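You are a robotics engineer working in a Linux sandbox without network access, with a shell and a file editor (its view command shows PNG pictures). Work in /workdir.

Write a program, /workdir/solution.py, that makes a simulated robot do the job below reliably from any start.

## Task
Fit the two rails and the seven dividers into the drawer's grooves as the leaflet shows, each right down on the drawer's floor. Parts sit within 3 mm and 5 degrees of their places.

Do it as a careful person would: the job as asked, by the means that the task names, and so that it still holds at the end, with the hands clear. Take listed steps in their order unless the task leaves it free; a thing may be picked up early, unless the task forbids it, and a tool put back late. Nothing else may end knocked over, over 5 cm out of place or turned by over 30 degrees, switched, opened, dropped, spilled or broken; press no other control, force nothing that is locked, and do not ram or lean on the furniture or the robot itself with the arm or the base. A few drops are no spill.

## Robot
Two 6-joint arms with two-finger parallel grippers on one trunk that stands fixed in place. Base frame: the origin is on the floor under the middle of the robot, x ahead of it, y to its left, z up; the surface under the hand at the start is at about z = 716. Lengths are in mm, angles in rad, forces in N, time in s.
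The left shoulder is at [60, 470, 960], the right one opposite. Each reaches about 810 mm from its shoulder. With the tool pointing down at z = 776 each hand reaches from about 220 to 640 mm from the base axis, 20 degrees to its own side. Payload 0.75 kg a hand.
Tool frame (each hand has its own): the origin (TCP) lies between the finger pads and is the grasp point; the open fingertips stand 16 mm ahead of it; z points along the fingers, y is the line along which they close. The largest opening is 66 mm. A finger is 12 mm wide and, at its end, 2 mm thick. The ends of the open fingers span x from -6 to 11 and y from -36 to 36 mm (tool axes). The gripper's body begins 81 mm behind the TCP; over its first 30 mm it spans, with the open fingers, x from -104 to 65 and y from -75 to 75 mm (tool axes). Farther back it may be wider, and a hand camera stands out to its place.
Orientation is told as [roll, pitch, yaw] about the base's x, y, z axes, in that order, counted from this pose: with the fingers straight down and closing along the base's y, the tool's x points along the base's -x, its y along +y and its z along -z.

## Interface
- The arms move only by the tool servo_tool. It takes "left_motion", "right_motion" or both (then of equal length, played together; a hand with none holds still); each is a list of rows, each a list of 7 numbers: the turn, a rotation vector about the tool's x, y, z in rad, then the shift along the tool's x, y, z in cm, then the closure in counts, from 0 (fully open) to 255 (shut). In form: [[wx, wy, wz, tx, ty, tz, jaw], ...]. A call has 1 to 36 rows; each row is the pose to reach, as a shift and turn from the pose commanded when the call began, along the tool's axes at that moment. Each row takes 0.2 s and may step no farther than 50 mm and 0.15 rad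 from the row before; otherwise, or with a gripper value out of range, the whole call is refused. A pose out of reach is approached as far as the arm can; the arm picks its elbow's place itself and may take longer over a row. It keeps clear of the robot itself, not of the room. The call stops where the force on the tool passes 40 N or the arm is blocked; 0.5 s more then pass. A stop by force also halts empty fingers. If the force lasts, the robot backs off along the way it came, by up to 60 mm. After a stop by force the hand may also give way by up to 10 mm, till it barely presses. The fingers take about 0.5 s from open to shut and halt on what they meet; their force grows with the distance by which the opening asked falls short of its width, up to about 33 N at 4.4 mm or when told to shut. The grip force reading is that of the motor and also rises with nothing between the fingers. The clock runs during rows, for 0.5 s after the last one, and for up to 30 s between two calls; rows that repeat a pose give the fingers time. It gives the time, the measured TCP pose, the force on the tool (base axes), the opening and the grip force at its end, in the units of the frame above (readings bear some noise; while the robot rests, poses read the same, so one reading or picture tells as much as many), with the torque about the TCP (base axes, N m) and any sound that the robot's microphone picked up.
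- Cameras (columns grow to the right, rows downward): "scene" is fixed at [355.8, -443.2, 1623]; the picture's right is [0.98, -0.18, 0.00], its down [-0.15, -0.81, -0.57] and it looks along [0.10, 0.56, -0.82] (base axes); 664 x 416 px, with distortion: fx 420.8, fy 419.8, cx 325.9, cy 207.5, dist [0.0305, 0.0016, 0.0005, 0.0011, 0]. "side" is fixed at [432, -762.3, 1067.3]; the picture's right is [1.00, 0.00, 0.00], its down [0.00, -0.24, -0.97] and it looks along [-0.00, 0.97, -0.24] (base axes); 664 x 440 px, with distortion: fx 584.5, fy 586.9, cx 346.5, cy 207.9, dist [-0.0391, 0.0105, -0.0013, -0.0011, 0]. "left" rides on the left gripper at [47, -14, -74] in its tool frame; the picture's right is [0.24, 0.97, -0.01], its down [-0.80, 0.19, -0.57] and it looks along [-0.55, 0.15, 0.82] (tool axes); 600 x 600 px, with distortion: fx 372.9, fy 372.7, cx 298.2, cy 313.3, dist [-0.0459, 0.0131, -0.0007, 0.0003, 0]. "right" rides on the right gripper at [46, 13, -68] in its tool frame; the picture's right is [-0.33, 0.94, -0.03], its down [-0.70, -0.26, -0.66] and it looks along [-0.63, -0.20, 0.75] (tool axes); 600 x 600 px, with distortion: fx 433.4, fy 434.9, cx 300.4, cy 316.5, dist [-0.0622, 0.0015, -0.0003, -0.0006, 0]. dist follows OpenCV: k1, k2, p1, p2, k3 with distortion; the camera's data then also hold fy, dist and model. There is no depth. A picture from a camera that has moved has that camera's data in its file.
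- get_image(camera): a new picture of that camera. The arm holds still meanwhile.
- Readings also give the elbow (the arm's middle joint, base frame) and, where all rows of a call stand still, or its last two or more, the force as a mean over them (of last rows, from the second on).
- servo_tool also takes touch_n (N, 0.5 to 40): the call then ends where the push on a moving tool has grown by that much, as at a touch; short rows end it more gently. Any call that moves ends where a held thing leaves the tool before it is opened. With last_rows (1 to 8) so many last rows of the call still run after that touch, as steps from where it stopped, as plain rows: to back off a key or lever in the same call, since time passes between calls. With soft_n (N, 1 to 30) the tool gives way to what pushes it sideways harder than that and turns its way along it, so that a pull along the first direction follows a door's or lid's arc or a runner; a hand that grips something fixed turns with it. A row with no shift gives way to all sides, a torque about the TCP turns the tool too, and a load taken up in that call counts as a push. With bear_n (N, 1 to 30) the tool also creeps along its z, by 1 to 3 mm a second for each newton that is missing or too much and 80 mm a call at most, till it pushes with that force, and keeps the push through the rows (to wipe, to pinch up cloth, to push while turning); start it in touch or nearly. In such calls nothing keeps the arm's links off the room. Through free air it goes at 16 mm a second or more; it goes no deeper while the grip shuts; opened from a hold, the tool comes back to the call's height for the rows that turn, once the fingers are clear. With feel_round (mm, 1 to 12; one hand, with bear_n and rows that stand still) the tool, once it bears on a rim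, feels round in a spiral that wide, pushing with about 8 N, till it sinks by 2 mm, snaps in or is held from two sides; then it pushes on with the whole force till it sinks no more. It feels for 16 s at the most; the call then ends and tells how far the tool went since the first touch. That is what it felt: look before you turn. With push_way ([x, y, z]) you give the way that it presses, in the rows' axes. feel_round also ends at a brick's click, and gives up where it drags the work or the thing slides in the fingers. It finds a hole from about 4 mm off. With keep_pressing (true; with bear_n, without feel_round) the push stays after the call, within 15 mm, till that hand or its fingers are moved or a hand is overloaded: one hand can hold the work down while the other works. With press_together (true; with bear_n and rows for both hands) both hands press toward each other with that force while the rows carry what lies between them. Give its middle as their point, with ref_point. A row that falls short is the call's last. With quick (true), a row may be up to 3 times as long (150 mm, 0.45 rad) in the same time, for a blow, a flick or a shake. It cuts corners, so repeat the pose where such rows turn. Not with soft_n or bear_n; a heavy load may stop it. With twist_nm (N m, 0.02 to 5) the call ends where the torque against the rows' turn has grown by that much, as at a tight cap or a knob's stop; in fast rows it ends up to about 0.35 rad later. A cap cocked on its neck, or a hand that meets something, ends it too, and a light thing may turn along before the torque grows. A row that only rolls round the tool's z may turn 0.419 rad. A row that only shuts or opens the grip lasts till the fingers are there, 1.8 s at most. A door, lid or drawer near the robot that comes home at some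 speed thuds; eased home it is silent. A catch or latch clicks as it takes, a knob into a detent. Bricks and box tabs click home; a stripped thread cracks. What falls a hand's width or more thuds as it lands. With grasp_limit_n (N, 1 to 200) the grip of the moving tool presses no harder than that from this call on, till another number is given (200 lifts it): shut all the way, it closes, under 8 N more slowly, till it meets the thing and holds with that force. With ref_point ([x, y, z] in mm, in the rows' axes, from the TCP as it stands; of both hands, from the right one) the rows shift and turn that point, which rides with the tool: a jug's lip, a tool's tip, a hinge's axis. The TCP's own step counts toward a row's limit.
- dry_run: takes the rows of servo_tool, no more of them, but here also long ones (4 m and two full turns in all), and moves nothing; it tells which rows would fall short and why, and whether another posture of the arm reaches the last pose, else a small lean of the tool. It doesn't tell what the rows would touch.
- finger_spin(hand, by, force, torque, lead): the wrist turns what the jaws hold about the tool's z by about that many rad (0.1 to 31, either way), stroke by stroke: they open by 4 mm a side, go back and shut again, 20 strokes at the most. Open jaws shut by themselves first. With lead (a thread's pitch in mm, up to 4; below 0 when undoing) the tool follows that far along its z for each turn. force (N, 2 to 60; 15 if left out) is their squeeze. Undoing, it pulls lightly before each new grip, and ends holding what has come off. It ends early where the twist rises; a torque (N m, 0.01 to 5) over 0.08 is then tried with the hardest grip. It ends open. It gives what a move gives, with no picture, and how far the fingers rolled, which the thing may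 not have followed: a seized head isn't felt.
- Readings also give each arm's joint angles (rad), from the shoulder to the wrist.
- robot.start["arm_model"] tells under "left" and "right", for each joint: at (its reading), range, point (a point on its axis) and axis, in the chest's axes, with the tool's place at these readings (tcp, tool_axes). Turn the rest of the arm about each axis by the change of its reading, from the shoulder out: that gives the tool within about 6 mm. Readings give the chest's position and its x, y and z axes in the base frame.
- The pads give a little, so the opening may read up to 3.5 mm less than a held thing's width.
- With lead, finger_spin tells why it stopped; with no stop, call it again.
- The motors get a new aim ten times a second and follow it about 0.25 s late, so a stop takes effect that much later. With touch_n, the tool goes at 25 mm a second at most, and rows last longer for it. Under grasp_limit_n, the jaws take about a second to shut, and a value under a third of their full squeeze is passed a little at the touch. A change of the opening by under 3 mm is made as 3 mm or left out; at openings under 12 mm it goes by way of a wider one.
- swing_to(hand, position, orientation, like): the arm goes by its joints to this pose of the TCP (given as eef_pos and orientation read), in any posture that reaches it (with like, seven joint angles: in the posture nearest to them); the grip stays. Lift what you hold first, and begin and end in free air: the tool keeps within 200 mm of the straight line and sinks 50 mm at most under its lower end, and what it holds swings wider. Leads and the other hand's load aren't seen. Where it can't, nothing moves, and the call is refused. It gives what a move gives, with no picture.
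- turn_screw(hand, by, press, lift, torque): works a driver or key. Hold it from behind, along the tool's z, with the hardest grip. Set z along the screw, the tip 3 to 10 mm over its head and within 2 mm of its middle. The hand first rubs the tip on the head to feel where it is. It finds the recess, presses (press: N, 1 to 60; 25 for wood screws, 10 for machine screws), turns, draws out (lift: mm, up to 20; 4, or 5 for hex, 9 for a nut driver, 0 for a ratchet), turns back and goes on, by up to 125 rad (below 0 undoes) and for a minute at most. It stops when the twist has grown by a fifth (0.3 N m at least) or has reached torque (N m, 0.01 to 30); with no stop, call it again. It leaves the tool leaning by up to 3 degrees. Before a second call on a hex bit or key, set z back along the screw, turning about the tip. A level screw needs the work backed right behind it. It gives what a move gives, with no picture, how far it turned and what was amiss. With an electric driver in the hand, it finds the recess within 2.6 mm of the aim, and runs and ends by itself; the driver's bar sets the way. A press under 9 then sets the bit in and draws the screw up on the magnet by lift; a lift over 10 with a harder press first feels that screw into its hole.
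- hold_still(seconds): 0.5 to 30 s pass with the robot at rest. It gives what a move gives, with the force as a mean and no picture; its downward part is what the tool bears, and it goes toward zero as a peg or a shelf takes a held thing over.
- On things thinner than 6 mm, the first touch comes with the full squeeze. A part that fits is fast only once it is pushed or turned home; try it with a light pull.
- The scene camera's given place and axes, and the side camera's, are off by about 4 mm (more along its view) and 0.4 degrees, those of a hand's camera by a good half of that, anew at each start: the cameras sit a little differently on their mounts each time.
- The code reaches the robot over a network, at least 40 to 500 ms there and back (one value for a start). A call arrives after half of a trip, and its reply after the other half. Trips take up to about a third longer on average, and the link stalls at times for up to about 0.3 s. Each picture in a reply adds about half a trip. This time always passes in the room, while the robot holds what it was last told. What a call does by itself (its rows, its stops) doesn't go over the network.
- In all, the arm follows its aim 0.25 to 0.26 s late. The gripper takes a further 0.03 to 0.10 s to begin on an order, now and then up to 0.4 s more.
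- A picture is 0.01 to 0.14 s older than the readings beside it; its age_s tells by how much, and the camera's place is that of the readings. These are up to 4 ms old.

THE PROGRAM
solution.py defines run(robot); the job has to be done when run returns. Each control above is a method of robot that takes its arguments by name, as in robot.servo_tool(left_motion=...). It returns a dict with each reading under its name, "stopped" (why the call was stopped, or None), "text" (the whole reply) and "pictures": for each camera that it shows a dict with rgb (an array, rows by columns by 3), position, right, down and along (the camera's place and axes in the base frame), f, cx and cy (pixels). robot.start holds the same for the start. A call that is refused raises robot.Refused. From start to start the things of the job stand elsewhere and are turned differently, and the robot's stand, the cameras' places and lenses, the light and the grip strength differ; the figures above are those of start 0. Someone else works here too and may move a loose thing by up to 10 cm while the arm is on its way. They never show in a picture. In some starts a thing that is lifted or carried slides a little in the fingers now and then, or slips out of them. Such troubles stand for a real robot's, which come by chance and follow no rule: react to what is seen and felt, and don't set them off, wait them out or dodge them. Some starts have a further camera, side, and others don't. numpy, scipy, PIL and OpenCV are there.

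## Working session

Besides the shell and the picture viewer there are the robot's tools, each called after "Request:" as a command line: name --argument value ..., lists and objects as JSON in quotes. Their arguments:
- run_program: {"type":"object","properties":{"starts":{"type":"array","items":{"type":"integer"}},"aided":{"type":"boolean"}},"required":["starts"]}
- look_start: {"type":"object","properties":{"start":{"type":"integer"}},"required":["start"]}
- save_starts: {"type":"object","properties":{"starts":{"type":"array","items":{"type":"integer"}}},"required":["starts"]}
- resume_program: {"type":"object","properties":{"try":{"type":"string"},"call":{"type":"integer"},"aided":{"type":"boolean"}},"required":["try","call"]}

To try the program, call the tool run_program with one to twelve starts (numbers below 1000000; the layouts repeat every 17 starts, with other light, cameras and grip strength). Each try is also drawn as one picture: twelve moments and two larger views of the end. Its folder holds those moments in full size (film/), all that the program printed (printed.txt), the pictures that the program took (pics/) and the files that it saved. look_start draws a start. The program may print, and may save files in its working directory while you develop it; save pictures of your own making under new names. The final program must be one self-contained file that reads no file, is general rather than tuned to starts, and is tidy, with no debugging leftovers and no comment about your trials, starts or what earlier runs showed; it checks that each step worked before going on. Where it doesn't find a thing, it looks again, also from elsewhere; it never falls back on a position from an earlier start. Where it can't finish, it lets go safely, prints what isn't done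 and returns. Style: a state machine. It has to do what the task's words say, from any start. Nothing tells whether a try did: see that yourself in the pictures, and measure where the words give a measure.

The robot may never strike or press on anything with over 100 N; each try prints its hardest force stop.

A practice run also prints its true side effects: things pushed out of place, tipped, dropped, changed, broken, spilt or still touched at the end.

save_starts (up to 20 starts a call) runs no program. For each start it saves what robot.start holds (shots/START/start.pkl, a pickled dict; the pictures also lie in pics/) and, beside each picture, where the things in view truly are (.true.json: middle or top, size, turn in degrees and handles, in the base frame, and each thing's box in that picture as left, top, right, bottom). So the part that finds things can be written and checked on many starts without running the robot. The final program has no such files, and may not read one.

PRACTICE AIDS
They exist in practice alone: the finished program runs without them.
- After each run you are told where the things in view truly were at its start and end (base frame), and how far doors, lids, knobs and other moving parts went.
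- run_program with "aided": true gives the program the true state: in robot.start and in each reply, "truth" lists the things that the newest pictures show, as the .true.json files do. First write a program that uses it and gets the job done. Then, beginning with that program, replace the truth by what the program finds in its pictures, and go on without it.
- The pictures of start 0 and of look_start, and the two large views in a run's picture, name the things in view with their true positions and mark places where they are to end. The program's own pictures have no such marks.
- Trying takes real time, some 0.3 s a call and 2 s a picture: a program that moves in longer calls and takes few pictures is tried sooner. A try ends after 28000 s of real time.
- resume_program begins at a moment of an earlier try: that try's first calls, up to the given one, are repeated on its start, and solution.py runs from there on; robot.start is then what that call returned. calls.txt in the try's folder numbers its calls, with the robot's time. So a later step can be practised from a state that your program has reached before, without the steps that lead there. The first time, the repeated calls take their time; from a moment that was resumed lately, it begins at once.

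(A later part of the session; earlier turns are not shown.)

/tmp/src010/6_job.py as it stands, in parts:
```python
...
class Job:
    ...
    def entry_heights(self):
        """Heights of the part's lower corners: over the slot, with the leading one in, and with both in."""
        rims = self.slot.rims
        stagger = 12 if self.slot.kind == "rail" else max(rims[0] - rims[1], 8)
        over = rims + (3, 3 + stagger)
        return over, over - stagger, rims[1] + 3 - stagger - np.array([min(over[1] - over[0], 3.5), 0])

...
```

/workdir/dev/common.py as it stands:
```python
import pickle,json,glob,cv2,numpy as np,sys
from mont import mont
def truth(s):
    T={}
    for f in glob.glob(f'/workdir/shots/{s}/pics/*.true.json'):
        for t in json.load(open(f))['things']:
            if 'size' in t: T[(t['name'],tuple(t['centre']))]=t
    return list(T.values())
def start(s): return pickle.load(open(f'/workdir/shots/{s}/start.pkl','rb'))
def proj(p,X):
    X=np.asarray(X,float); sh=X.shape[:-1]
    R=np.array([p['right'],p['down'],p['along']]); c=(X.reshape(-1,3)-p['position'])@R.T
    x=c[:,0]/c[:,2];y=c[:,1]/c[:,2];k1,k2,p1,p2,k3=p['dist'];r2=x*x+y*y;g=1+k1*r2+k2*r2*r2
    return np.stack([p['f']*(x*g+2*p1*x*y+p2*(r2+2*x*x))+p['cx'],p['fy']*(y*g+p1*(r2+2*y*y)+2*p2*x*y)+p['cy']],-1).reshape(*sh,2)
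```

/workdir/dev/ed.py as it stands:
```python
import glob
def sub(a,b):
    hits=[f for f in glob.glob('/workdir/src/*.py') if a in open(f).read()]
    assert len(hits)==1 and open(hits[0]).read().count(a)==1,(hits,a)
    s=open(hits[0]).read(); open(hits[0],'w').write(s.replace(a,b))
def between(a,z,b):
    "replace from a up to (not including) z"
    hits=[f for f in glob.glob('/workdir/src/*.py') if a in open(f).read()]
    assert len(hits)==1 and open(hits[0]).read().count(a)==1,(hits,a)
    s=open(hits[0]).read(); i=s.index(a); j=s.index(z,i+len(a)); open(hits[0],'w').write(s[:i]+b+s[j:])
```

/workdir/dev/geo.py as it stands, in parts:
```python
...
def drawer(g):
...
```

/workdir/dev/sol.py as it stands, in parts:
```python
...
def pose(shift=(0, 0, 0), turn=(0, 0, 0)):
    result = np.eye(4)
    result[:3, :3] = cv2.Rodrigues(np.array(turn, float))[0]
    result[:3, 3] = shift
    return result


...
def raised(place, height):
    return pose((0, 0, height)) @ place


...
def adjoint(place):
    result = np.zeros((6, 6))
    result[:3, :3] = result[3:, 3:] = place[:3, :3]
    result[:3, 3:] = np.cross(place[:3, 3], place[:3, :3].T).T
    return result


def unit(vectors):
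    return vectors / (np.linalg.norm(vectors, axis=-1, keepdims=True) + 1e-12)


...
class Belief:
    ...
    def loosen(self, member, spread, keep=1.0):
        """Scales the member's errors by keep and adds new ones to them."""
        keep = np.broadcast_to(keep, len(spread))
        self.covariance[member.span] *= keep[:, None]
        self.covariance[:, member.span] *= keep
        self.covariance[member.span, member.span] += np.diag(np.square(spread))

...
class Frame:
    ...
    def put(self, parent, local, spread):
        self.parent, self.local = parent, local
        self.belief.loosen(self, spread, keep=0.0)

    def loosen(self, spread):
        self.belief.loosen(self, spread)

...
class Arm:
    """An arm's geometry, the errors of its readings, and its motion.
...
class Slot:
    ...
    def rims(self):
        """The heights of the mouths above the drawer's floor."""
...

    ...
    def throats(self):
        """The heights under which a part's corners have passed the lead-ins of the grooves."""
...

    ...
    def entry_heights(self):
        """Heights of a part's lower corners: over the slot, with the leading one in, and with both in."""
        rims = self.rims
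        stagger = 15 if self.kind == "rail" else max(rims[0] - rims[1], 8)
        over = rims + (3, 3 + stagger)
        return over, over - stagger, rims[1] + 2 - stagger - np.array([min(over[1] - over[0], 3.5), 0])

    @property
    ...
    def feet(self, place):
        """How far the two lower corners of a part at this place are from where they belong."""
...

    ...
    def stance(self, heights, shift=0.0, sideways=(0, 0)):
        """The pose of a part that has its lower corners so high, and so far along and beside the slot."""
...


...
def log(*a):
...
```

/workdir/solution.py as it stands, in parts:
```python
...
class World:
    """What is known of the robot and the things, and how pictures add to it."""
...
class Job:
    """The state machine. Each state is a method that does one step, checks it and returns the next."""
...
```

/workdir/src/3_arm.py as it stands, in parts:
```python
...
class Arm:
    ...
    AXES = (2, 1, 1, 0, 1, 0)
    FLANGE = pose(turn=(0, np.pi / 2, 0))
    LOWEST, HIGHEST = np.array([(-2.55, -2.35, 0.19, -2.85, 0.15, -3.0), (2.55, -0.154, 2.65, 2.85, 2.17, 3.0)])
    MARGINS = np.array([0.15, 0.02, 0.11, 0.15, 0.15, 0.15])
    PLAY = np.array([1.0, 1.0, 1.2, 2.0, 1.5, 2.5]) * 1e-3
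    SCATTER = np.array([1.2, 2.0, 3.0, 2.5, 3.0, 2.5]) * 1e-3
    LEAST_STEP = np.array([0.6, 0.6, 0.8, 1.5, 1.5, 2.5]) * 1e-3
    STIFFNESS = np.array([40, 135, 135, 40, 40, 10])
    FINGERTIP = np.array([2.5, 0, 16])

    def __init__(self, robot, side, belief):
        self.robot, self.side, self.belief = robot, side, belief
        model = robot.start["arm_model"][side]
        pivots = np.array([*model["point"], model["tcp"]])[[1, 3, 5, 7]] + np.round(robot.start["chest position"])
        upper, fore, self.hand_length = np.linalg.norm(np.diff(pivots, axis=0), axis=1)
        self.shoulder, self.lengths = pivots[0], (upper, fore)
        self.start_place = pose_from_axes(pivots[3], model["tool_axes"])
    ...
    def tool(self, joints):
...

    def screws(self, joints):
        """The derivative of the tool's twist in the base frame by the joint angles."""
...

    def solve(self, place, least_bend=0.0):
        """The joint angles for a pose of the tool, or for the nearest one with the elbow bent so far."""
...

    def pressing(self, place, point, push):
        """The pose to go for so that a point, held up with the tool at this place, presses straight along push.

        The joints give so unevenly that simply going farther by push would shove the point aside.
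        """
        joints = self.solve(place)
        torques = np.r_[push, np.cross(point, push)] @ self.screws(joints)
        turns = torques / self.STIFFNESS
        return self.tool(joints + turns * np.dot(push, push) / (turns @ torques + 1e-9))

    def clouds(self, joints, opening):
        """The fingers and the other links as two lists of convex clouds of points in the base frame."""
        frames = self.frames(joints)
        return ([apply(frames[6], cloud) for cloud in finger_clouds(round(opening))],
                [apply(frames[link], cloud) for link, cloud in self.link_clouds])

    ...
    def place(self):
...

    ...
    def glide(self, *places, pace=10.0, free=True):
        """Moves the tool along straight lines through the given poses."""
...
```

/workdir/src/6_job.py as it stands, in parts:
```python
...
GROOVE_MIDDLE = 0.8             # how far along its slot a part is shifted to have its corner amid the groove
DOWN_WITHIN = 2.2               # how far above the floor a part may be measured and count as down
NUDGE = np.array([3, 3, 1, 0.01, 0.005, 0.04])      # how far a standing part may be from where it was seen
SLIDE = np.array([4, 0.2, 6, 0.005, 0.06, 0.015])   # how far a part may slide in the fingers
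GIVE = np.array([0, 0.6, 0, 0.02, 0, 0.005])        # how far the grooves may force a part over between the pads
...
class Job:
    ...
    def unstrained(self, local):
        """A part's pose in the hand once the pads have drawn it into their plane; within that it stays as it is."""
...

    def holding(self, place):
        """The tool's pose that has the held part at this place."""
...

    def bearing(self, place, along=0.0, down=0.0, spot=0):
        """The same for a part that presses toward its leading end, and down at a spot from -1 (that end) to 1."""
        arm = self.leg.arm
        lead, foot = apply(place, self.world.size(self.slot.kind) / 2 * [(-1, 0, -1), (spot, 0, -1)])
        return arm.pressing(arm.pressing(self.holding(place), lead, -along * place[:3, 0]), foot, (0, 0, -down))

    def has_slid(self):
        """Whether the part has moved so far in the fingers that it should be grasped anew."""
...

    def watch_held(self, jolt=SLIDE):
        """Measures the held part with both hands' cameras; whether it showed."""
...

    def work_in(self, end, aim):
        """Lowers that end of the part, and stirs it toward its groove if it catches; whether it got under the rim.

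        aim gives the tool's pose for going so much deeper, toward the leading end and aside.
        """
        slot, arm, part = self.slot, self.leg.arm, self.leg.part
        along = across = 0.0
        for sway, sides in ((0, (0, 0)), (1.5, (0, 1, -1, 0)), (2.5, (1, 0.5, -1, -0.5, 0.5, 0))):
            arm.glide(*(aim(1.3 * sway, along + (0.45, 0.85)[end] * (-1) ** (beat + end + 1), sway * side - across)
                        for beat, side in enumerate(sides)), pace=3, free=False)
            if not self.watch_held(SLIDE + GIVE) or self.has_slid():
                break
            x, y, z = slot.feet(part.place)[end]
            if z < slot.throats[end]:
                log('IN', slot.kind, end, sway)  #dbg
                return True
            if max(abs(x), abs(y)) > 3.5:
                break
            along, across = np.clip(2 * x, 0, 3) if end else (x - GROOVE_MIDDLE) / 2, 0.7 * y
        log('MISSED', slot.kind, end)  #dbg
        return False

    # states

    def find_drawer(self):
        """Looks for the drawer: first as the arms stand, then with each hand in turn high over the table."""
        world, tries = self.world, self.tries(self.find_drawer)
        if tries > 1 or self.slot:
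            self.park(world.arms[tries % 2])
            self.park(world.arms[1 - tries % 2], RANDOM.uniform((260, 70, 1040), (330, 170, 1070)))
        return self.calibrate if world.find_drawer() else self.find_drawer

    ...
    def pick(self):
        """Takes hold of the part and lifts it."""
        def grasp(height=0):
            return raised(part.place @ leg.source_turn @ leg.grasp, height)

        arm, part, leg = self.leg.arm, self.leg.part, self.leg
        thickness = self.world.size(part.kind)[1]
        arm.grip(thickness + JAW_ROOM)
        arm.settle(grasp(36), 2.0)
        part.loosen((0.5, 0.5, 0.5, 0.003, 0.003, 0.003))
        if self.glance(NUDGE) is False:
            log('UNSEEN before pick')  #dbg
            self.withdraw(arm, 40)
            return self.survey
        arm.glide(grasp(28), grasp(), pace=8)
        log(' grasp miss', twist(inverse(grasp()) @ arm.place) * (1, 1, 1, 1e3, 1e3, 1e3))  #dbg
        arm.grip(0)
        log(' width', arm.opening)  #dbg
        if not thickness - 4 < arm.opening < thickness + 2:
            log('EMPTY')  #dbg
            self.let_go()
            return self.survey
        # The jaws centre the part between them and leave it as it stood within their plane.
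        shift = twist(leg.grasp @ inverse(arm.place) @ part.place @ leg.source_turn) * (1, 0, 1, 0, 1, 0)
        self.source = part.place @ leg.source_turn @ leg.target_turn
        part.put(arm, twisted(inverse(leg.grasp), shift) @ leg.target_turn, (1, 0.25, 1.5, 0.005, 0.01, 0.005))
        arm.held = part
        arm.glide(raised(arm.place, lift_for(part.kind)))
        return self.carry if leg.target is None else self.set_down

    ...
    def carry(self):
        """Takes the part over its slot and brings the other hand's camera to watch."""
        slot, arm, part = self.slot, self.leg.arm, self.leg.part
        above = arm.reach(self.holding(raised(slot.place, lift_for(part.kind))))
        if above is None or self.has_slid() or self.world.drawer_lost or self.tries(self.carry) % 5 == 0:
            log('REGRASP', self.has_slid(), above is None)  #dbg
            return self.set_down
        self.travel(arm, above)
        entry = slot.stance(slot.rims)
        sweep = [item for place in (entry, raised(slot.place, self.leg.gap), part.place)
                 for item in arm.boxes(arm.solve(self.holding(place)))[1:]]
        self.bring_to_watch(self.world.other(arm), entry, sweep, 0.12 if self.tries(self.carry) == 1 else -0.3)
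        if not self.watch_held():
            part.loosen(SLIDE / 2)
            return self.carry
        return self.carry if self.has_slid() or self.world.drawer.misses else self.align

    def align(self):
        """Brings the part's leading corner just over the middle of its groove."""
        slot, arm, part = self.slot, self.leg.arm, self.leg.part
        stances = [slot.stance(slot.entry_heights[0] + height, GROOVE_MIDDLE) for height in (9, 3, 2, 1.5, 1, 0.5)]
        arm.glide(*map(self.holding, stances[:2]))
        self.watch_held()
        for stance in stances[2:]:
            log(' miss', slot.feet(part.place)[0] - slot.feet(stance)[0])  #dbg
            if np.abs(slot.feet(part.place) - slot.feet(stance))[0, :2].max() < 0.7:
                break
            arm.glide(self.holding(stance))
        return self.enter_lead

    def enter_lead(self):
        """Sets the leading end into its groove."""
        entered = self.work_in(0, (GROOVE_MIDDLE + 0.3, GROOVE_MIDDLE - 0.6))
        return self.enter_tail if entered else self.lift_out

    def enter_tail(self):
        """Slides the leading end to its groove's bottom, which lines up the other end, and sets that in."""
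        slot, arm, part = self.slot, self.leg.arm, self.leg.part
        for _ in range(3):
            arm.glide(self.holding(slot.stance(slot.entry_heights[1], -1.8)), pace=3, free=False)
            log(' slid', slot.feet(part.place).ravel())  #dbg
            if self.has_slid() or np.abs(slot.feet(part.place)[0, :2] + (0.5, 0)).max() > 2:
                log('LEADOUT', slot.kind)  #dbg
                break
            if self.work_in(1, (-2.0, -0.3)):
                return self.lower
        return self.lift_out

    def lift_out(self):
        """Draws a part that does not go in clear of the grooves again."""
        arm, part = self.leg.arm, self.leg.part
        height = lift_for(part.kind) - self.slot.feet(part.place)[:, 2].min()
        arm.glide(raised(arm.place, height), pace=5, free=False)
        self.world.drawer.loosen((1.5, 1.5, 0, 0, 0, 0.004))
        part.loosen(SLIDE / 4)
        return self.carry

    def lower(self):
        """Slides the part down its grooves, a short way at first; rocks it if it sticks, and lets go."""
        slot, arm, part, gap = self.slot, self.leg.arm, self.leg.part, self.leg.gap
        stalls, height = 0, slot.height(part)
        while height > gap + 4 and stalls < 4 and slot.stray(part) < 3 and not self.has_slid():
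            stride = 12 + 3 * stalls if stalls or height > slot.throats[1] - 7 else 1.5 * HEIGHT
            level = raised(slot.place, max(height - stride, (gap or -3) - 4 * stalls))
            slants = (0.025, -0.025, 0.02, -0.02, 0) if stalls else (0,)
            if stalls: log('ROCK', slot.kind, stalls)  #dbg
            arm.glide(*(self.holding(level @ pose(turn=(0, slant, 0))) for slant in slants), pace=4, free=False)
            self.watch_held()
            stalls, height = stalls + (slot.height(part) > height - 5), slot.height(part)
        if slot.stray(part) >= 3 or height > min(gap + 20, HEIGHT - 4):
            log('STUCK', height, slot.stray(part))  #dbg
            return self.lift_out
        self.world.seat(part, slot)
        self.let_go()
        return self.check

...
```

```bash
cd /workdir && ./py - <<'E'
from ed import *
between('''    def work_in(self, end, aim):
''','''    # states
''','''    def work_in(self, end, stroke):
        """Lowers that end of the part, and stirs it toward its groove if it catches; whether it got under the rim.

        stroke gives the tool's poses that take the end so much deeper and toward the lead, and to these sides in turn.
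        """
        slot, arm, part = self.slot, self.leg.arm, self.leg.part
        along = across = 0.0
        for sway, sides in ((0, (0, 0)), (1.5, (0, 1, -1, 0)), (2.5, (1, 0.5, -1, -0.5, 0.5, 0))):
            arm.glide(*stroke(1.3 * sway, along, sway * np.array(sides) - across), pace=3, free=False)
            if not self.watch_held(SLIDE + GIVE) or self.has_slid():
                break
            x, y, z = slot.feet(part.place)[end]
            if z < slot.throats[end]:
                log('IN', slot.kind, end, sway)  #dbg
                return True
            if max(abs(x), abs(y)) > 3.5:
                break
            along, across = np.clip(2 * x, 0, 3) if end else (x - GROOVE_MIDDLE) / 2, across + 0.7 * y
        log('MISSED', slot.kind, end)  #dbg
        return False

''')
sub('''        return over, over - stagger, rims[1] + 2 - stagger - np.array([min(over[1] - over[0], 3.5), 0])
''','''        return over, over - stagger, self.throats[1] - np.array([min(over[1] - over[0], 3.5), 0])
''')
sub('''        arm.held = part
''','''        arm.held, self.hold = part, part.local
''')
sub('''        arm.glide(*map(self.holding, stances[:2]))
        self.watch_held()
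''','''        arm.glide(*map(self.holding, stances[:2]))
        self.watch_held()
        self.hold = part.local
''')
sub('''        return self.carry if self.has_slid() or self.world.drawer.misses else self.align
''','''        self.hold = part.local
        return self.carry if self.has_slid() or self.world.drawer.misses else self.align
''')
sub('''        entered = self.work_in(0, (GROOVE_MIDDLE + 0.3, GROOVE_MIDDLE - 0.6))
        return self.enter_tail if entered else self.lift_out
''','''        def stroke(deeper, along, sides):
            return [self.holding(slot.stance(slot.entry_heights[1] - deeper, GROOVE_MIDDLE + shift - along, (y, y)))
                    for shift, y in zip(itertools.cycle((0.3, -0.6)), sides)]

        slot = self.slot
        return self.enter_tail if self.work_in(0, stroke) else self.lift_out
''')
sub('''        slot, arm, part = self.slot, self.leg.arm, self.leg.part
        for _ in range(3):
            arm.glide(self.holding(slot.stance(slot.entry_heights[1], -1.8)), pace=3, free=False)
''','''        def stroke(deeper, along, sides):
            beats = [(1.6, 0, sides[0]), *zip(itertools.cycle((1.6, 0)), itertools.repeat(PRESS + deeper), sides)]
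            return [self.bearing(slot.stance(slot.entry_heights[2], GROOVE_BOTTOM, (0, y)), push + along, down, 1)
                    for push, down, y in beats]

        slot, arm, part = self.slot, self.leg.arm, self.leg.part
        for _ in range(3):
            arm.glide(self.bearing(slot.stance(slot.entry_heights[1], GROOVE_BOTTOM), 1.4), pace=3, free=False)
''')
sub('''self.work_in(1, (-2.0, -0.3))''','''self.work_in(1, stroke)''')
sub('''DOWN_WITHIN = 2.2 ''','''GROOVE_BOTTOM = -0.4            # the same for the corner to touch the groove's bottom
PRESS = 5.5                     # how far the arm is strained to press a part down
DOWN_WITHIN = 2.2 ''')
sub('''        part.loosen(SLIDE / 4)
        return self.carry
''','''        part.put(arm, self.unstrained(part.local), SLIDE / 4 + GIVE / 4)
        return self.carry
''')
sub('''            level = raised(slot.place, max(height - stride, (gap or -3) - 4 * stalls))
''','''            level = raised(slot.place, max(height - stride, (gap or -3) - 2 * stalls) + PRESS / 2)
''')
sub('''            arm.glide(*(self.holding(level @ pose(turn=(0, slant, 0))) for slant in slants), pace=4, free=False)
            self.watch_held()
''','''            places = [raised(slot.place, height - 2)] + [level @ pose(turn=(0, slant, 0)) for slant in slants]
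            arm.glide(*(self.bearing(place, down=PRESS + 2 * stalls) for place in places), pace=4, free=False)
            self.watch_held(SLIDE + GIVE)
''')
E
grep -n "def lower" -A22 src/6_job.py; sed -n 1,60p dev/mock.py | cut -c1-200
```

```text
365:    def lower(self):
366-        """Slides the part down its grooves, a short way at first; rocks it if it sticks, and lets go."""
367-        slot, arm, part, gap = self.slot, self.leg.arm, self.leg.part, self.leg.gap
368-        stalls, height = 0, slot.height(part)
369-        while height > gap + 4 and stalls < 4 and slot.stray(part) < 3 and not self.has_slid():
370-            stride = 12 + 3 * stalls if stalls or height > slot.throats[1] - 7 else 1.5 * HEIGHT
371-            level = raised(slot.place, max(height - stride, (gap or -3) - 2 * stalls) + PRESS / 2)
372-            slants = (0.025, -0.025, 0.02, -0.02, 0) if stalls else (0,)
373-            if stalls: log('ROCK', slot.kind, stalls)  #dbg
374-            places = [raised(slot.place, height - 2)] + [level @ pose(turn=(0, slant, 0)) for slant in slants]
375-            arm.glide(*(self.bearing(place, down=PRESS + 2 * stalls) for place in places), pace=4, free=False)
376-            self.watch_held(SLIDE + GIVE)
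377-            stalls, height = stalls + (slot.height(part) > height - 5), slot.height(part)
378-        if slot.stray(part) >= 3 or height > min(gap + 20, HEIGHT - 4):
379-            log('STUCK', height, slot.stray(part))  #dbg
380-            return self.lift_out
381-        self.world.seat(part, slot)
382-        self.let_go()
383-        return self.check
384-
385-    def check(self):
386-        """Looks whether the part stands in its slot, right down on the floor."""
387-        world, slot = self.world, self.slot
"kinematic mock with stubbed vision: ./py dev/mock.py 0 1 2 ; logs in /tmp/mockN.txt"
from common import *
import sol,time,traceback
from sol import *
class R:
    Refused=KeyError
    def __init__(s,n):
        s.start=start(n); s.t=0; s.aim={}; s.op={'left':65.9,'right':65.9}; T=truth(n)
        b=[t for t in T if t['name']=='drawer job board'][0]; s.sc=b['size'][0]/866.4
        s.D=pose((*b['centre'][:2],b['foot_top_z'][0]+13.5*s.sc),(0,0,np.radians(b['yaw']+90)))
        s.P=[('rail' if 'rail' in t['name'] else t['name'].split()[0],pose((*t['centre'][:2],s.D[2,3]+HEIGHT/2*s.sc),(0,0,np.radians(t['yaw']+(0 if 'rail' in t['name'] else 90))))) for t in T if 'rail
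    def reply(s):
        o=dict(stopped=None,text='',time=s.t)
        for h,T in s.aim.items(): o.update({h+'_eef_pos':T[:3,3],h+'_orientation':Rotation.from_matrix((T@DOWN)[:3,:3]).as_euler('xyz'),h+'_grip_width':s.op[h],h+'_joint angles':0})
        return o
    def hold_still(s,**k): return s.reply()
    swing_to=hold_still
    def servo_tool(s,**k):
        (h,m),=[(a[:-7],b) for a,b in k.items() if a.endswith('_motion')]; m=np.array(m); d=np.diff(np.r_[np.zeros((1,7)),m],axis=0)
        assert np.linalg.norm(d[:,3:6],axis=1).max()<5 and np.linalg.norm(d[:,:3],axis=1).max()<.15 and len(m)<=36 and 0<=m[-1,6]<=255
        s.aim[h]=twisted(s.aim[h],np.r_[m[-1,3:6]*10,m[-1,:3]]); s.op[h]=65.9*(1-m[-1,6]/255) or s.width(h); s.t+=.2*len(m)+.9
        return s.reply()
    def width(s,h): return s.job.world.size(s.job.slot.kind)[1]-1
class Pic(Picture):
    def __init__(s,cam,hidden): s.camera,s.hidden,s.place=cam,hidden,cam.place
def look(s,camera):
    cl=[]
    for a in s.arms:
        f,l=a.clouds(a.joints,a.opening); cl+=f if a is camera.parent else f+l
    return Pic(camera,camera.covered_by(cl))
def locate(s,p,b,jolt=None):
    n=len(p.outline(b.shape,s.view(p.place,b.place),s.screens(p.place,b)).points); log('  see',p.camera.name,b.kind,n); return True if n>=30 else None
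def find_drawer(s):
    r=s.robot._r; s.scale.value=r.sc; s.drawer.put(None,r.D,np.zeros(6)); s.drawer.known=True; s.belief.covariance*=.003; return True
def find_standing(s,pics,parts,*a):
    r=s.robot._r
    for p in parts:
        if p.parent is None and not p.local[:3,3].any(): i=[k for k,_ in r.P].index(p.kind); s.rest(p,r.P.pop(i)[1],np.zeros(6))
        p.known=True
World.look,World.locate,World.find_drawer,World.find_standing,World.sight_fingers=look,locate,find_drawer,find_standing,lambda *a:0
def go(n,prep=None):
    sol._LOG.clear(); sol._CALLS.clear(); sol._REC.clear(); r=R(n); t=time.time(); r.job=j=Job(sol._Tap(r))
    for a in j.world.arms: r.aim[a.side]=a.start_place; a.lead*=0; a.lead_covariance*=0
    if prep: prep(r,j)
    print(n,end=': ')
    try: j.run()
    except Exception: traceback.print_exc()
    open(f'/tmp/mock{n}.txt','w').write('\n'.join(sol._LOG)); import re
    print('  ',round(r.t),'s cpu',round(time.time()-t),' '.join(re.sub(r'.*LEG (\w)\D*(\d) (\w)\w+ (\S+) grasp.* to (.).* gap (\d+)',r'\1\2\3\4\5\6',l).replace('s0','').replace('[0','D') for l in sol.
if __name__=='__main__':
    for n in sys.argv[1:]: go(int(n))
```

```bash
cd /workdir && cat > dev/repeat.py <<'E'


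# ---- development: each part is set in and drawn out again several times
LEAFLET = (("rail", 1, None), ("rail", 0, None), ("long", 0, 2), ("short", 1, 3), ("medium", 2, 2), ("medium", 2, 4))
_REPEATS = dict(rail=3, long=2, short=2, medium=5); _N = Counter(); _lower, _align, _seat = Job.lower, Job.align, World.seat
class _Again(Exception): pass
def _variant(n):
    global PRESS
    PRESS = (5.5, 8.0)[n % 2]; return PRESS
def align(self):
    _N[self.slot] += 1; _N['all'] += 1
    log('TRIAL', self.slot.kind, _N[self.slot], _variant(_N['all'] + int(self.world.robot.start['left_eef_pos'][0])))
    if _N[self.slot] <= _REPEATS[self.slot.kind]:
        for k in list(self.visits): self.visits[k] = min(self.visits[k], 0 if k[0].__name__ in ('carry', 'approach') else 1)
    return _align(self)
def lower(self):
    def seat(w, part, slot):
        log('DONE')
        if _N[slot] < _REPEATS[slot.kind]: raise _Again
        _seat(w, part, slot)
    World.seat = seat
    try: return _lower(self)
    except _Again: return self.lift_out
    finally: World.seat = _seat
Job.lower, Job.align = lower, align
E
./build && ./py dev/mock.py 14 0 && grep -v "  see" /tmp/mock14.txt | tail -45 | cut -c1-200 && cat dev/repeat.py >> solution.py && ./py -m py_compile solution.py && echo OK
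```

```text
1854 solution.py
14: All parts are fitted.
   780 s cpu 42 r2l2.50D r2r0.92 r1l1.89D r1r0.29 l2r1.72D l2l0.19 l5r0.02 s1r2.39D s1l0.88 s3r2.78s24 s5r0.10 m2r6.30D m2l4.77s36 m4r3.43s28
0: Not done: long divider in groove 2, long divider in groove 5, short divider in groove 1, short divider in groove 3, short divider in groove 5, medium divider in groove 2, medium divider in groove 4
   613 s cpu 33 r2l0.05 r1l0.05 l2r1.56D l2l0.01 l2l0.04 l2l0.06 l2l0.08
[236 678s]  feet [ 0. -0. 72.  0. -0. 72.] over rims [12.49 22.56] in hand [ 0. -0.  0. -0. -0. -0.] True
[236 678s] STATE align medium divider in groove 2
[237 680s]  feet [ 0.8  -0.   65.51  0.8  -0.   65.51] over rims [ 6.   16.08] in hand [ 0. -0.  0. -0. -0. -0.] True
[237 680s]  miss [ 0. -0.  1.]
[237 680s] STATE enter_lead medium divider in groove 2
[238 682s]  feet [ 0.39  0.42 52.44  0.39  0.37 52.44] over rims [-7.08  3.  ] in hand [ 0. -0.  0. -0. -0. -0.] True
[238 682s] IN medium 0 0
[238 682s] STATE enter_tail medium divider in groove 2
[239 684s]  slid [-1.88 -1.91 53.39 -1.88 -1.78 53.21]
[240 686s]  feet [ 1.27 -1.24 40.64  1.27 -1.1  41.35] over rims [-18.88  -8.09] in hand [ 0. -0.  0. -0. -0. -0.] True
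[240 686s] IN medium 1 0
[240 686s] STATE lower medium divider in groove 2
[241 688s]  feet [ 1.46 -1.48 33.06  1.46 -1.29 33.72] over rims [-26.45 -15.71] in hand [ 0. -0.  0. -0. -0. -0.] True
[245 695s] STATE check medium divider in groove 2
[245 695s] SEATED medium divider in groove 2 [0. 0. 0. 0. 0. 0.] True
[245 695s] STATE plan medium divider in groove 2
[245 695s] LEG medium divider in groove 4 right 3.43 grasp [-32.12   0.     4.72   0.    -0.56   0.  ] from [ 379.   -390.    754.57] to slot gap 28
[245 695s] STATE approach medium divider in groove 4
[246 701s] STATE pick medium divider in groove 4
[249 710s]  grasp miss [-0. -0.  0.  0. -0.  0.]
[250 711s]  width 5.21
[251 717s] STATE carry medium divider in groove 4
[253 728s]   viewpoint left 1.58 1.00 [-0.57 -0.56  0.64 -0.38  0.99  1.96] doubt 1.28
[254 734s]  feet [ 0. -0. 72.  0. -0. 72.] over rims [12.49 22.56] in hand [ 0. -0. -0. -0. -0. -0.] True
[254 734s] STATE align medium divider in groove 4
[255 736s]  feet [ 0.8   0.   65.51  0.8   0.   65.51] over rims [ 6.   16.08] in hand [ 0. -0. -0. -0. -0. -0.] True
[255 736s]  miss [0. 0. 1.]
[255 736s] STATE enter_lead medium divider in groove 4
[256 738s]  feet [-0.02  0.13 52.63 -0.02  0.14 52.55] over rims [-6.88  3.11] in hand [ 0. -0. -0. -0. -0. -0.] True
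[256 738s] IN medium 0 0
[256 738s] STATE enter_tail medium divider in groove 4
[257 740s]  slid [-2.02  1.4  52.98 -2.02  1.08 52.81]
[258 742s]  feet [ 1.31  1.67 40.68  1.31  1.59 41.35] over rims [-18.83  -8.09] in hand [ 0. -0. -0. -0. -0. -0.] True
[258 742s] IN medium 1 0
[258 742s] STATE lower medium divider in groove 4
[259 744s]  feet [ 1.56  1.98 26.28  1.55  1.82 26.96] over rims [-33.24 -22.48] in hand [ 0. -0. -0. -0. -0. -0.] True
[263 751s] STATE check medium divider in groove 4
[263 751s] SEATED medium divider in groove 4 [0. 0. 0. 0. 0. 0.] True
[263 751s] STATE plan medium divider in groove 4
[263 751s] STATE inspect None
[264 756s]   viewpoint left 1.11 1.00 [-1.18 -0.6   1.25  1.61  0.79 -1.92] doubt 1.98
[266 768s]   viewpoint right 1.11 1.00 [ 1.11 -0.84  1.72 -2.04  0.76  2.4 ] doubt 1.28
[267 774s] inspected [0. 0. 0. 0. 0. 0. 0. 0. 0.]
[267 774s] STATE finish None
[269 780s] STATE report None
OK
```

```bash
cd /workdir && grep -h "slid \|feet\|LEG\|STATE lower\|STATE enter_tail" /tmp/mock0.txt | cut -c1-110 | sed 's/over rims.*//' | head -50;  grep -h -A1 "slid \|LEG.*slot\|STATE lower" <(grep -v "  see" /tmp/mock14.txt) | grep -v "STATE\|^--" | cut -c1-110 | sed 's/over rims.*//'
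```

```text
[24 79s] LEG rail 2 left 0.05 grasp [20.    0.   -1.92  0.    0.08  0.  ] from [419.   415.   753.57] to slot 
[32 107s]  feet [ -0.  -0. 105.  -0.  -0. 105.] 
[33 109s]  feet [ 1.01 -0.07 63.96  0.63  0.02 78.98] 
[34 112s]  feet [ 0.46 -0.13 45.93  0.08 -0.02 61.01] 
[34 112s] STATE enter_tail rail 2
[35 113s]  slid [-1.45  1.   46.39 -1.81  0.16 61.05]
[36 116s]  feet [-0.31  1.5  40.63 -0.34  2.27 44.31] 
[36 116s] STATE lower rail 2
[37 118s]  feet [ 2.42  2.29 28.15  2.41  2.11 31.02] 
[38 121s]  feet [ 2.65  2.57 -7.16  2.64  2.36 -4.29] 
[42 128s] LEG rail 1 left 0.05 grasp [20.    0.   -1.92  0.    0.08  0.  ] from [403.   485.   753.57] to slot
[51 163s]  feet [  0.   0. 105.   0.   0. 105.] 
[52 165s]  feet [ 0.99  0.   63.98  0.61 -0.   78.97] 
[53 168s]  feet [ 0.33  0.08 46.   -0.05  0.11 60.92] 
[53 168s] STATE enter_tail rail 1
[54 169s]  slid [-1.63  1.1  46.53 -1.97  0.24 60.78]
[55 172s]  feet [-1.67  1.1  42.23 -1.68  1.72 44.36] 
[55 172s] STATE lower rail 1
[56 174s]  feet [ 1.92  1.91 28.45  1.91  1.82 30.79] 
[57 177s]  feet [ 2.3   1.93 -6.95  2.29  2.05 -4.51] 
[69 225s] LEG long divider in groove 2 right 1.56 grasp [ 0.    0.   -1.92  0.   -0.08  0.  ] from [ 453.   -1
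[82 257s] LEG long divider in groove 2 left 0.01 grasp [ 0.    0.   -1.92  0.   -0.    0.  ] from [ 70.13  -0.
[91 291s]  feet [ 0.  0. 72.  0.  0. 72.] 
[92 293s]  feet [ 0.8  -0.07 63.97  0.8   0.07 63.97] 
[93 295s]  feet [ 0.2  -0.02 51.16  0.2   0.02 51.16] 
[93 295s] STATE enter_tail long divider in groove 2
[94 296s]  slid [-1.58 -0.17 50.97 -1.58 -0.49 50.89]
[95 298s]  feet [-3.67  3.24 40.94 -3.68  3.35 39.74] 
[95 298s] STATE lower long divider in groove 2
[98 307s]  feet [ 0. -0. 72.  0.  0. 72.] 
[99 309s]  feet [ 0.8  -0.07 63.97  0.8   0.07 63.97] 
[100 311s]  feet [ 0.2  -0.02 51.16  0.2   0.02 51.16] 
[100 311s] STATE enter_tail long divider in groove 2
[101 312s]  slid [-1.58 -0.17 50.97 -1.58 -0.49 50.89]
[102 314s]  feet [-3.67  3.24 40.94 -3.68  3.35 39.74] 
[102 314s] STATE lower long divider in groove 2
[105 323s]  feet [-0. -0. 72. -0.  0. 72.] 
[106 325s]  feet [ 0.8  -0.07 63.97  0.8   0.07 63.97] 
[107 327s]  feet [ 0.2  -0.02 51.16  0.2   0.02 51.16] 
[107 327s] STATE enter_tail long divider in groove 2
[108 328s]  slid [-1.58 -0.17 50.97 -1.58 -0.49 50.89]
[109 330s]  feet [-3.67  3.24 40.94 -3.68  3.35 39.74] 
[109 330s] STATE lower long divider in groove 2
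[112 339s]  feet [-0.  0. 72. -0.  0. 72.] 
[113 341s]  feet [ 0.8  -0.07 63.97  0.8   0.07 63.97] 
[114 343s]  feet [ 0.2  -0.02 51.16  0.2   0.02 51.16] 
[114 343s] STATE enter_tail long divider in groove 2
[115 345s]  slid [-1.58 -0.17 50.97 -1.58 -0.49 50.89]
[116 347s]  feet [-3.67  3.24 40.94 -3.68  3.35 39.74] 
[116 347s] STATE lower long divider in groove 2
[37 119s] LEG rail 2 right 0.92 grasp [-30.     0.     4.72   0.    -0.64   0.  ] from [ 70.   130.   857.72] 
[50 161s]  slid [-1.7  -0.57 47.26 -2.05 -1.62 61.73]
[51 163s]  feet [-2.36  0.94 44.72 -2.37  1.76 45.36] 
[52 165s]  feet [-1.88  1.32 31.95 -1.89  1.87 29.29] 
[71 214s] LEG rail 1 right 0.29 grasp [30.    0.   -1.28  0.    0.32  0.  ] from [ 70.    -0.   857.72] to slo
[83 254s]  slid [-1.67 -0.48 47.29 -2.01 -1.48 61.63]
[84 256s]  feet [-2.98  1.01 45.12 -2.99  1.59 45.15] 
[85 259s]  feet [-2.28  1.36 31.93 -2.29  1.67 28.89] 
[108 326s] LEG long divider in groove 2 left 0.19 grasp [ 0.    0.   -1.28  0.   -0.32  0.  ] from [  69.96 -1
[120 364s]  slid [-1.9  -0.8  52.05 -1.9  -1.11 51.78]
[121 366s]  feet [-2.94  1.36 41.98 -2.95  1.45 40.87] 
[122 368s]  feet [-2.54  1.19 27.76 -2.54  1.22 26.74] 
[127 378s] LEG long divider in groove 5 right 0.02 grasp [ 0.    0.   -1.28  0.   -0.    0.  ] from [ 413.   -
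[139 415s]  slid [-1.7   0.25 52.32 -1.7   0.54 52.21]
[140 417s]  feet [-2.66 -2.01 42.05 -2.67 -2.04 41.11] 
[141 420s]  feet [-1.98 -2.2  27.67 -1.98 -2.14 26.97] 
[159 462s] LEG short divider in groove 1 left 0.88 grasp [ 8.61  0.    4.72  0.   -0.56  0.  ] from [  70.01 -
[171 501s]  slid [-1.58 -1.27 43.51 -2.08 -1.34 51.29]
[172 504s]  feet [-2.71  0.86 38.43 -2.77  0.96 41.27] 
[173 507s]  feet [-2.33  1.05 26.86 -2.34  1.11 26.22] 
[178 517s] LEG short divider in groove 3 right 2.78 grasp [-17.22   0.     4.72   0.    -0.8    0.  ] from [ 5
[190 557s]  slid [-1.49  0.8  44.18 -2.01  1.01 52.12]
[191 560s]  feet [-1.93 -1.55 38.04 -2.01 -1.64 41.03] 
[192 562s]  feet [-1.48 -1.69 26.52 -1.48 -1.78 26.07] 
[196 569s] LEG short divider in groove 5 right 0.10 grasp [ 0.    0.   -1.28  0.   -0.16  0.  ] from [ 581.   
[207 598s]  slid [-1.48  0.48 44.13 -2.    0.68 52.03]
[208 601s]  feet [-2.84 -1.92 38.12 -2.91 -1.96 40.97] 
[209 604s]  feet [-2.04 -1.88 26.49 -2.04 -1.78 25.95] 
[227 645s] LEG medium divider in groove 2 left 4.77 grasp [-32.12   0.     4.72   0.    -0.96   0.  ] from [  
[239 684s]  slid [-1.88 -1.91 53.39 -1.88 -1.78 53.21]
[240 686s]  feet [ 1.27 -1.24 40.64  1.27 -1.1  41.35] 
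[241 688s]  feet [ 1.46 -1.48 33.06  1.46 -1.29 33.72] 
[245 695s] LEG medium divider in groove 4 right 3.43 grasp [-32.12   0.     4.72   0.    -0.56   0.  ] from [ 
[257 740s]  slid [-2.02  1.4  52.98 -2.02  1.08 52.81]
[258 742s]  feet [ 1.31  1.67 40.68  1.31  1.59 41.35] 
[259 744s]  feet [ 1.56  1.98 26.28  1.55  1.82 26.96] 
```

```bash
cd /workdir && ./py - <<'E'
from ed import *
between('''    def pressing(self, place, point, push):
''','''    def clouds(self''','''    def pressing(self, place, point, way, depth):
        """The pose to go for so that a point, held up with the tool at this place, presses that way and so deep.

        The joints give so unevenly that simply going farther that way may press more aside than ahead.
        """
        joints = self.solve(place)
        levers = (adjoint(pose(-point)) @ self.screws(joints))[:3]
        force = np.linalg.solve(levers / self.STIFFNESS @ levers.T, way)
        aside = force / (force @ way) - way
        turns = (way + unit(aside) * min(np.linalg.norm(aside), self.SLANT)) @ levers / self.STIFFNESS
        return self.tool(joints + turns * depth / (levers @ turns @ way))

''')
sub('''arm.pressing(arm.pressing(self.holding(place), lead, -along * place[:3, 0]), foot, (0, 0, -down))''',
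'''arm.pressing(arm.pressing(self.holding(place), lead, -place[:3, 0], along), foot, -place[:3, 2], down)''')
sub('''    FINGERTIP = np''','''    SLANT = 0.3                 # how far a push may point aside
    FINGERTIP = np''')
E
./build && ./py dev/mock.py 14 0; for n in 0 14; do grep -h -A1 "slid \|LEG.*slot\|STATE lower" <(grep -v "  see" /tmp/mock$n.txt) | grep -v "STATE\|^--" | cut -c1-70 | sed 's/over rims.*//' | paste - - - - | sed 's/\[[0-9]* [0-9]*s\]//g; s/  */ /g; s/divider in groove//'; done
```

```text
1857 solution.py
14: All parts are fitted.
   780 s cpu 39 r2l2.50D r2r0.92 r1l1.89D r1r0.29 l2r1.72D l2l0.19 l5r0.02 s1r2.39D s1l0.88 s3r2.78s24 s5r0.10 m2r6.30D m2l4.77s36 m4r3.43s28
0: All parts are fitted.
   843 s cpu 48 r2l0.05 r1l0.05 l2r1.56D l2l0.01 l5r0.28 s1r1.69D s1l0.02 s3r1.82D s3l0.02 s5r2.16D s5l0.20 m2r1.68D m2l0.02 m4r1.67D m4l0.16
 LEG rail 2 left 0.05 grasp [20. 0. -1.92 0. 0.08 0.	 slid [-1.39 0.99 46.2 -1.75 0.17 60.93]	 feet [-0.48 1.32 41.19 -0.5 0.26 44.37] 	 feet [ 1.59 1.37 28.6 1.58 1.51 30.65] 
 LEG rail 1 left 0.05 grasp [20. 0. -1.92 0. 0.08 0	 slid [-1.52 1.01 46.33 -1.87 0.21 60.66]	 feet [-0.46 -0.17 41.8 -0.47 0.29 44.37] 	 feet [ 0.87 0.5 29.08 0.87 0.64 30.19] 
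 LEG long  2 left 0.01 grasp [ 0. 0. -1	 slid [-1.53 -0.14 51.02 -1.53 -0.44 50.94]	 feet [-2.31 2. 40.59 -2.32 1.83 39.81] 	 feet [-1.18 1.31 26.05 -1.18 1.29 25.65] 
 LEG long  5 right 0.28 grasp [ 0. 0. 	 slid [-1.87 0.49 50.94 -1.87 0.78 50.74]	 feet [-2.34 -1.15 40.64 -2.34 -1.21 39.75] 	 feet [-1.78 -1.09 26.26 -1.78 -1.09 25.54] 
 LEG short  1 left 0.02 grasp [ 0. 0. 	 slid [-1.25 -0.28 42.85 -1.78 -0.48 50.74]	 feet [-1.9 1.54 36.82 -1.98 1.52 39.85] 	 feet [-1.33 1.16 25.27 -1.33 1.17 24.96] 
 LEG short  3 left 0.02 grasp [ 0. 0. 	 slid [-1.34 -0.32 42.91 -1.87 -0.51 50.82]	 feet [-1.64 1.75 36.63 -1.72 1.73 39.7 ] 	 feet [-1.12 1.3 25.1 -1.12 1.3 24.82] 
 LEG short  5 left 0.20 grasp [-8.22 0. 	 slid [-1.42 -0.37 42.95 -1.96 -0.56 50.87]	 feet [-1.38 1.76 36.69 -1.46 1.77 39.76] 	 feet [-1.38 1.33 25.17 -1.38 1.38 24.78] 
 LEG medium  2 left 0.02 grasp [ 0. 0. 	 slid [-1.76 -0.87 51.48 -1.76 -0.56 51.3 ]	 feet [ 0.48 -0.94 39.72 0.48 -0.88 40.06] 	 feet [ 1.32 -1.37 25.08 1.32 -1.43 25.57] 
 LEG medium  4 left 0.16 grasp [ 0. 0. 	 slid [-1.91 -0.62 51.46 -1.91 -0.49 51.3 ]	 feet [ 0.39 -0.99 39.72 0.39 -0.89 40.07] 	 feet [ 1.38 -1.43 24.99 1.37 -1.34 25.58] 
 LEG rail 2 right 0.92 grasp [-30. 0. 4.72 0. -0	 slid [-1.68 -0.54 47.29 -2.03 -1.57 61.78]	 feet [-2.12 1.33 44.63 -2.12 1.61 45.34] 	 feet [-1.59 1.19 31.81 -1.59 1.5 29.39] 
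 LEG rail 1 right 0.29 grasp [30. 0. -1.28 0. 0.32 	 slid [-1.6 -0.4 47.33 -1.94 -1.34 61.67]	 feet [-2.45 1.28 44.93 -2.45 1.03 45.41] 	 feet [-1.83 1.19 31.96 -1.84 1.23 29.38] 
 LEG long  2 left 0.19 grasp [ 0. 0. -	 slid [-1.79 -0.66 52.15 -1.79 -0.95 51.89]	 feet [-2.51 1.18 41.95 -2.52 1.2 40.99] 	 feet [-1.97 0.88 27.62 -1.98 0.9 26.8 ] 
 LEG long  5 right 0.02 grasp [ 0. 0. 	 slid [-1.65 0.21 52.33 -1.65 0.48 52.23]	 feet [-1.99 -1.41 41.84 -1.99 -1.46 41.11] 	 feet [-1.12 -1.24 27.31 -1.13 -1.21 26.89] 
 LEG short  1 left 0.88 grasp [ 8.61 0. 	 slid [-1.51 -1.06 43.68 -2.01 -1.25 51.47]	 feet [-2.33 1.06 38.11 -2.4 1.12 41. ] 	 feet [-1.98 0.89 26.54 -1.98 0.95 25.98] 
 LEG short  3 right 2.78 grasp [-17.22 0.	 slid [-1.49 0.79 44.2 -2.01 1.01 52.14]	 feet [-1.22 -1.58 37.99 -1.3 -1.64 41. ] 	 feet [-1.19 -1.37 26.47 -1.19 -1.42 26.05] 
 LEG short  5 right 0.10 grasp [ 0. 0. 	 slid [-1.44 0.43 44.16 -1.96 0.63 52.06]	 feet [-1.71 -1.62 37.96 -1.79 -1.62 40.97] 	 feet [-1.42 -1.27 26.41 -1.42 -1.16 26.01] 
 LEG medium  2 left 4.77 grasp [-32.12 0.	 slid [-1.8 -1.83 53.09 -1.8 -1.72 52.94]	 feet [ 1.14 -1.13 40.67 1.13 -1. 41.35] 	 feet [ 1.33 -1.38 33.09 1.33 -1.22 33.73] 
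 LEG medium  4 right 3.43 grasp [-32.12 0	 slid [-2.03 1.16 52.95 -2.03 1.04 52.76]	 feet [ 0.83 1.06 40.85 0.83 1.02 41.39] 	 feet [ 1.22 1.65 26.35 1.22 1.56 26.96] 
```

```bash
cd /workdir && ./py - <<'E'
s=open('/workdir/dev/repeat.py').read()
s=s.replace("    PRESS = (5.5, 8.0)[n % 2]; return PRESS","    PRESS, Arm.SLANT = ((5.5, .3), (8.0, .3), (5.5, 99))[n % 3]; return 'ABC'[n % 3]")
s=s.replace("dict(rail=3, long=2, short=2, medium=5)","dict(rail=3, long=2, short=3, medium=6)")
open('/workdir/dev/repeat.py','w').write(s)
E
./build && cat dev/repeat.py >> solution.py && cp solution.py dev/sol.py && ./py dev/mock.py 14 && grep -c TRIAL /tmp/mock14.txt && grep TRIAL /tmp/mock14.txt | tail -4
```

```text
1857 solution.py
14: All parts are fitted.
   890 s cpu 49 r2l2.50D r2r0.92 r1l1.89D r1r0.29 l2r1.71D l2l0.19 s3r2.78s24 m2r6.30D m2l4.77s36 m4r3.43s28
24
[291 799s] TRIAL medium 3 C
[298 813s] TRIAL medium 4 A
[305 828s] TRIAL medium 5 B
[312 843s] TRIAL medium 6 C
```

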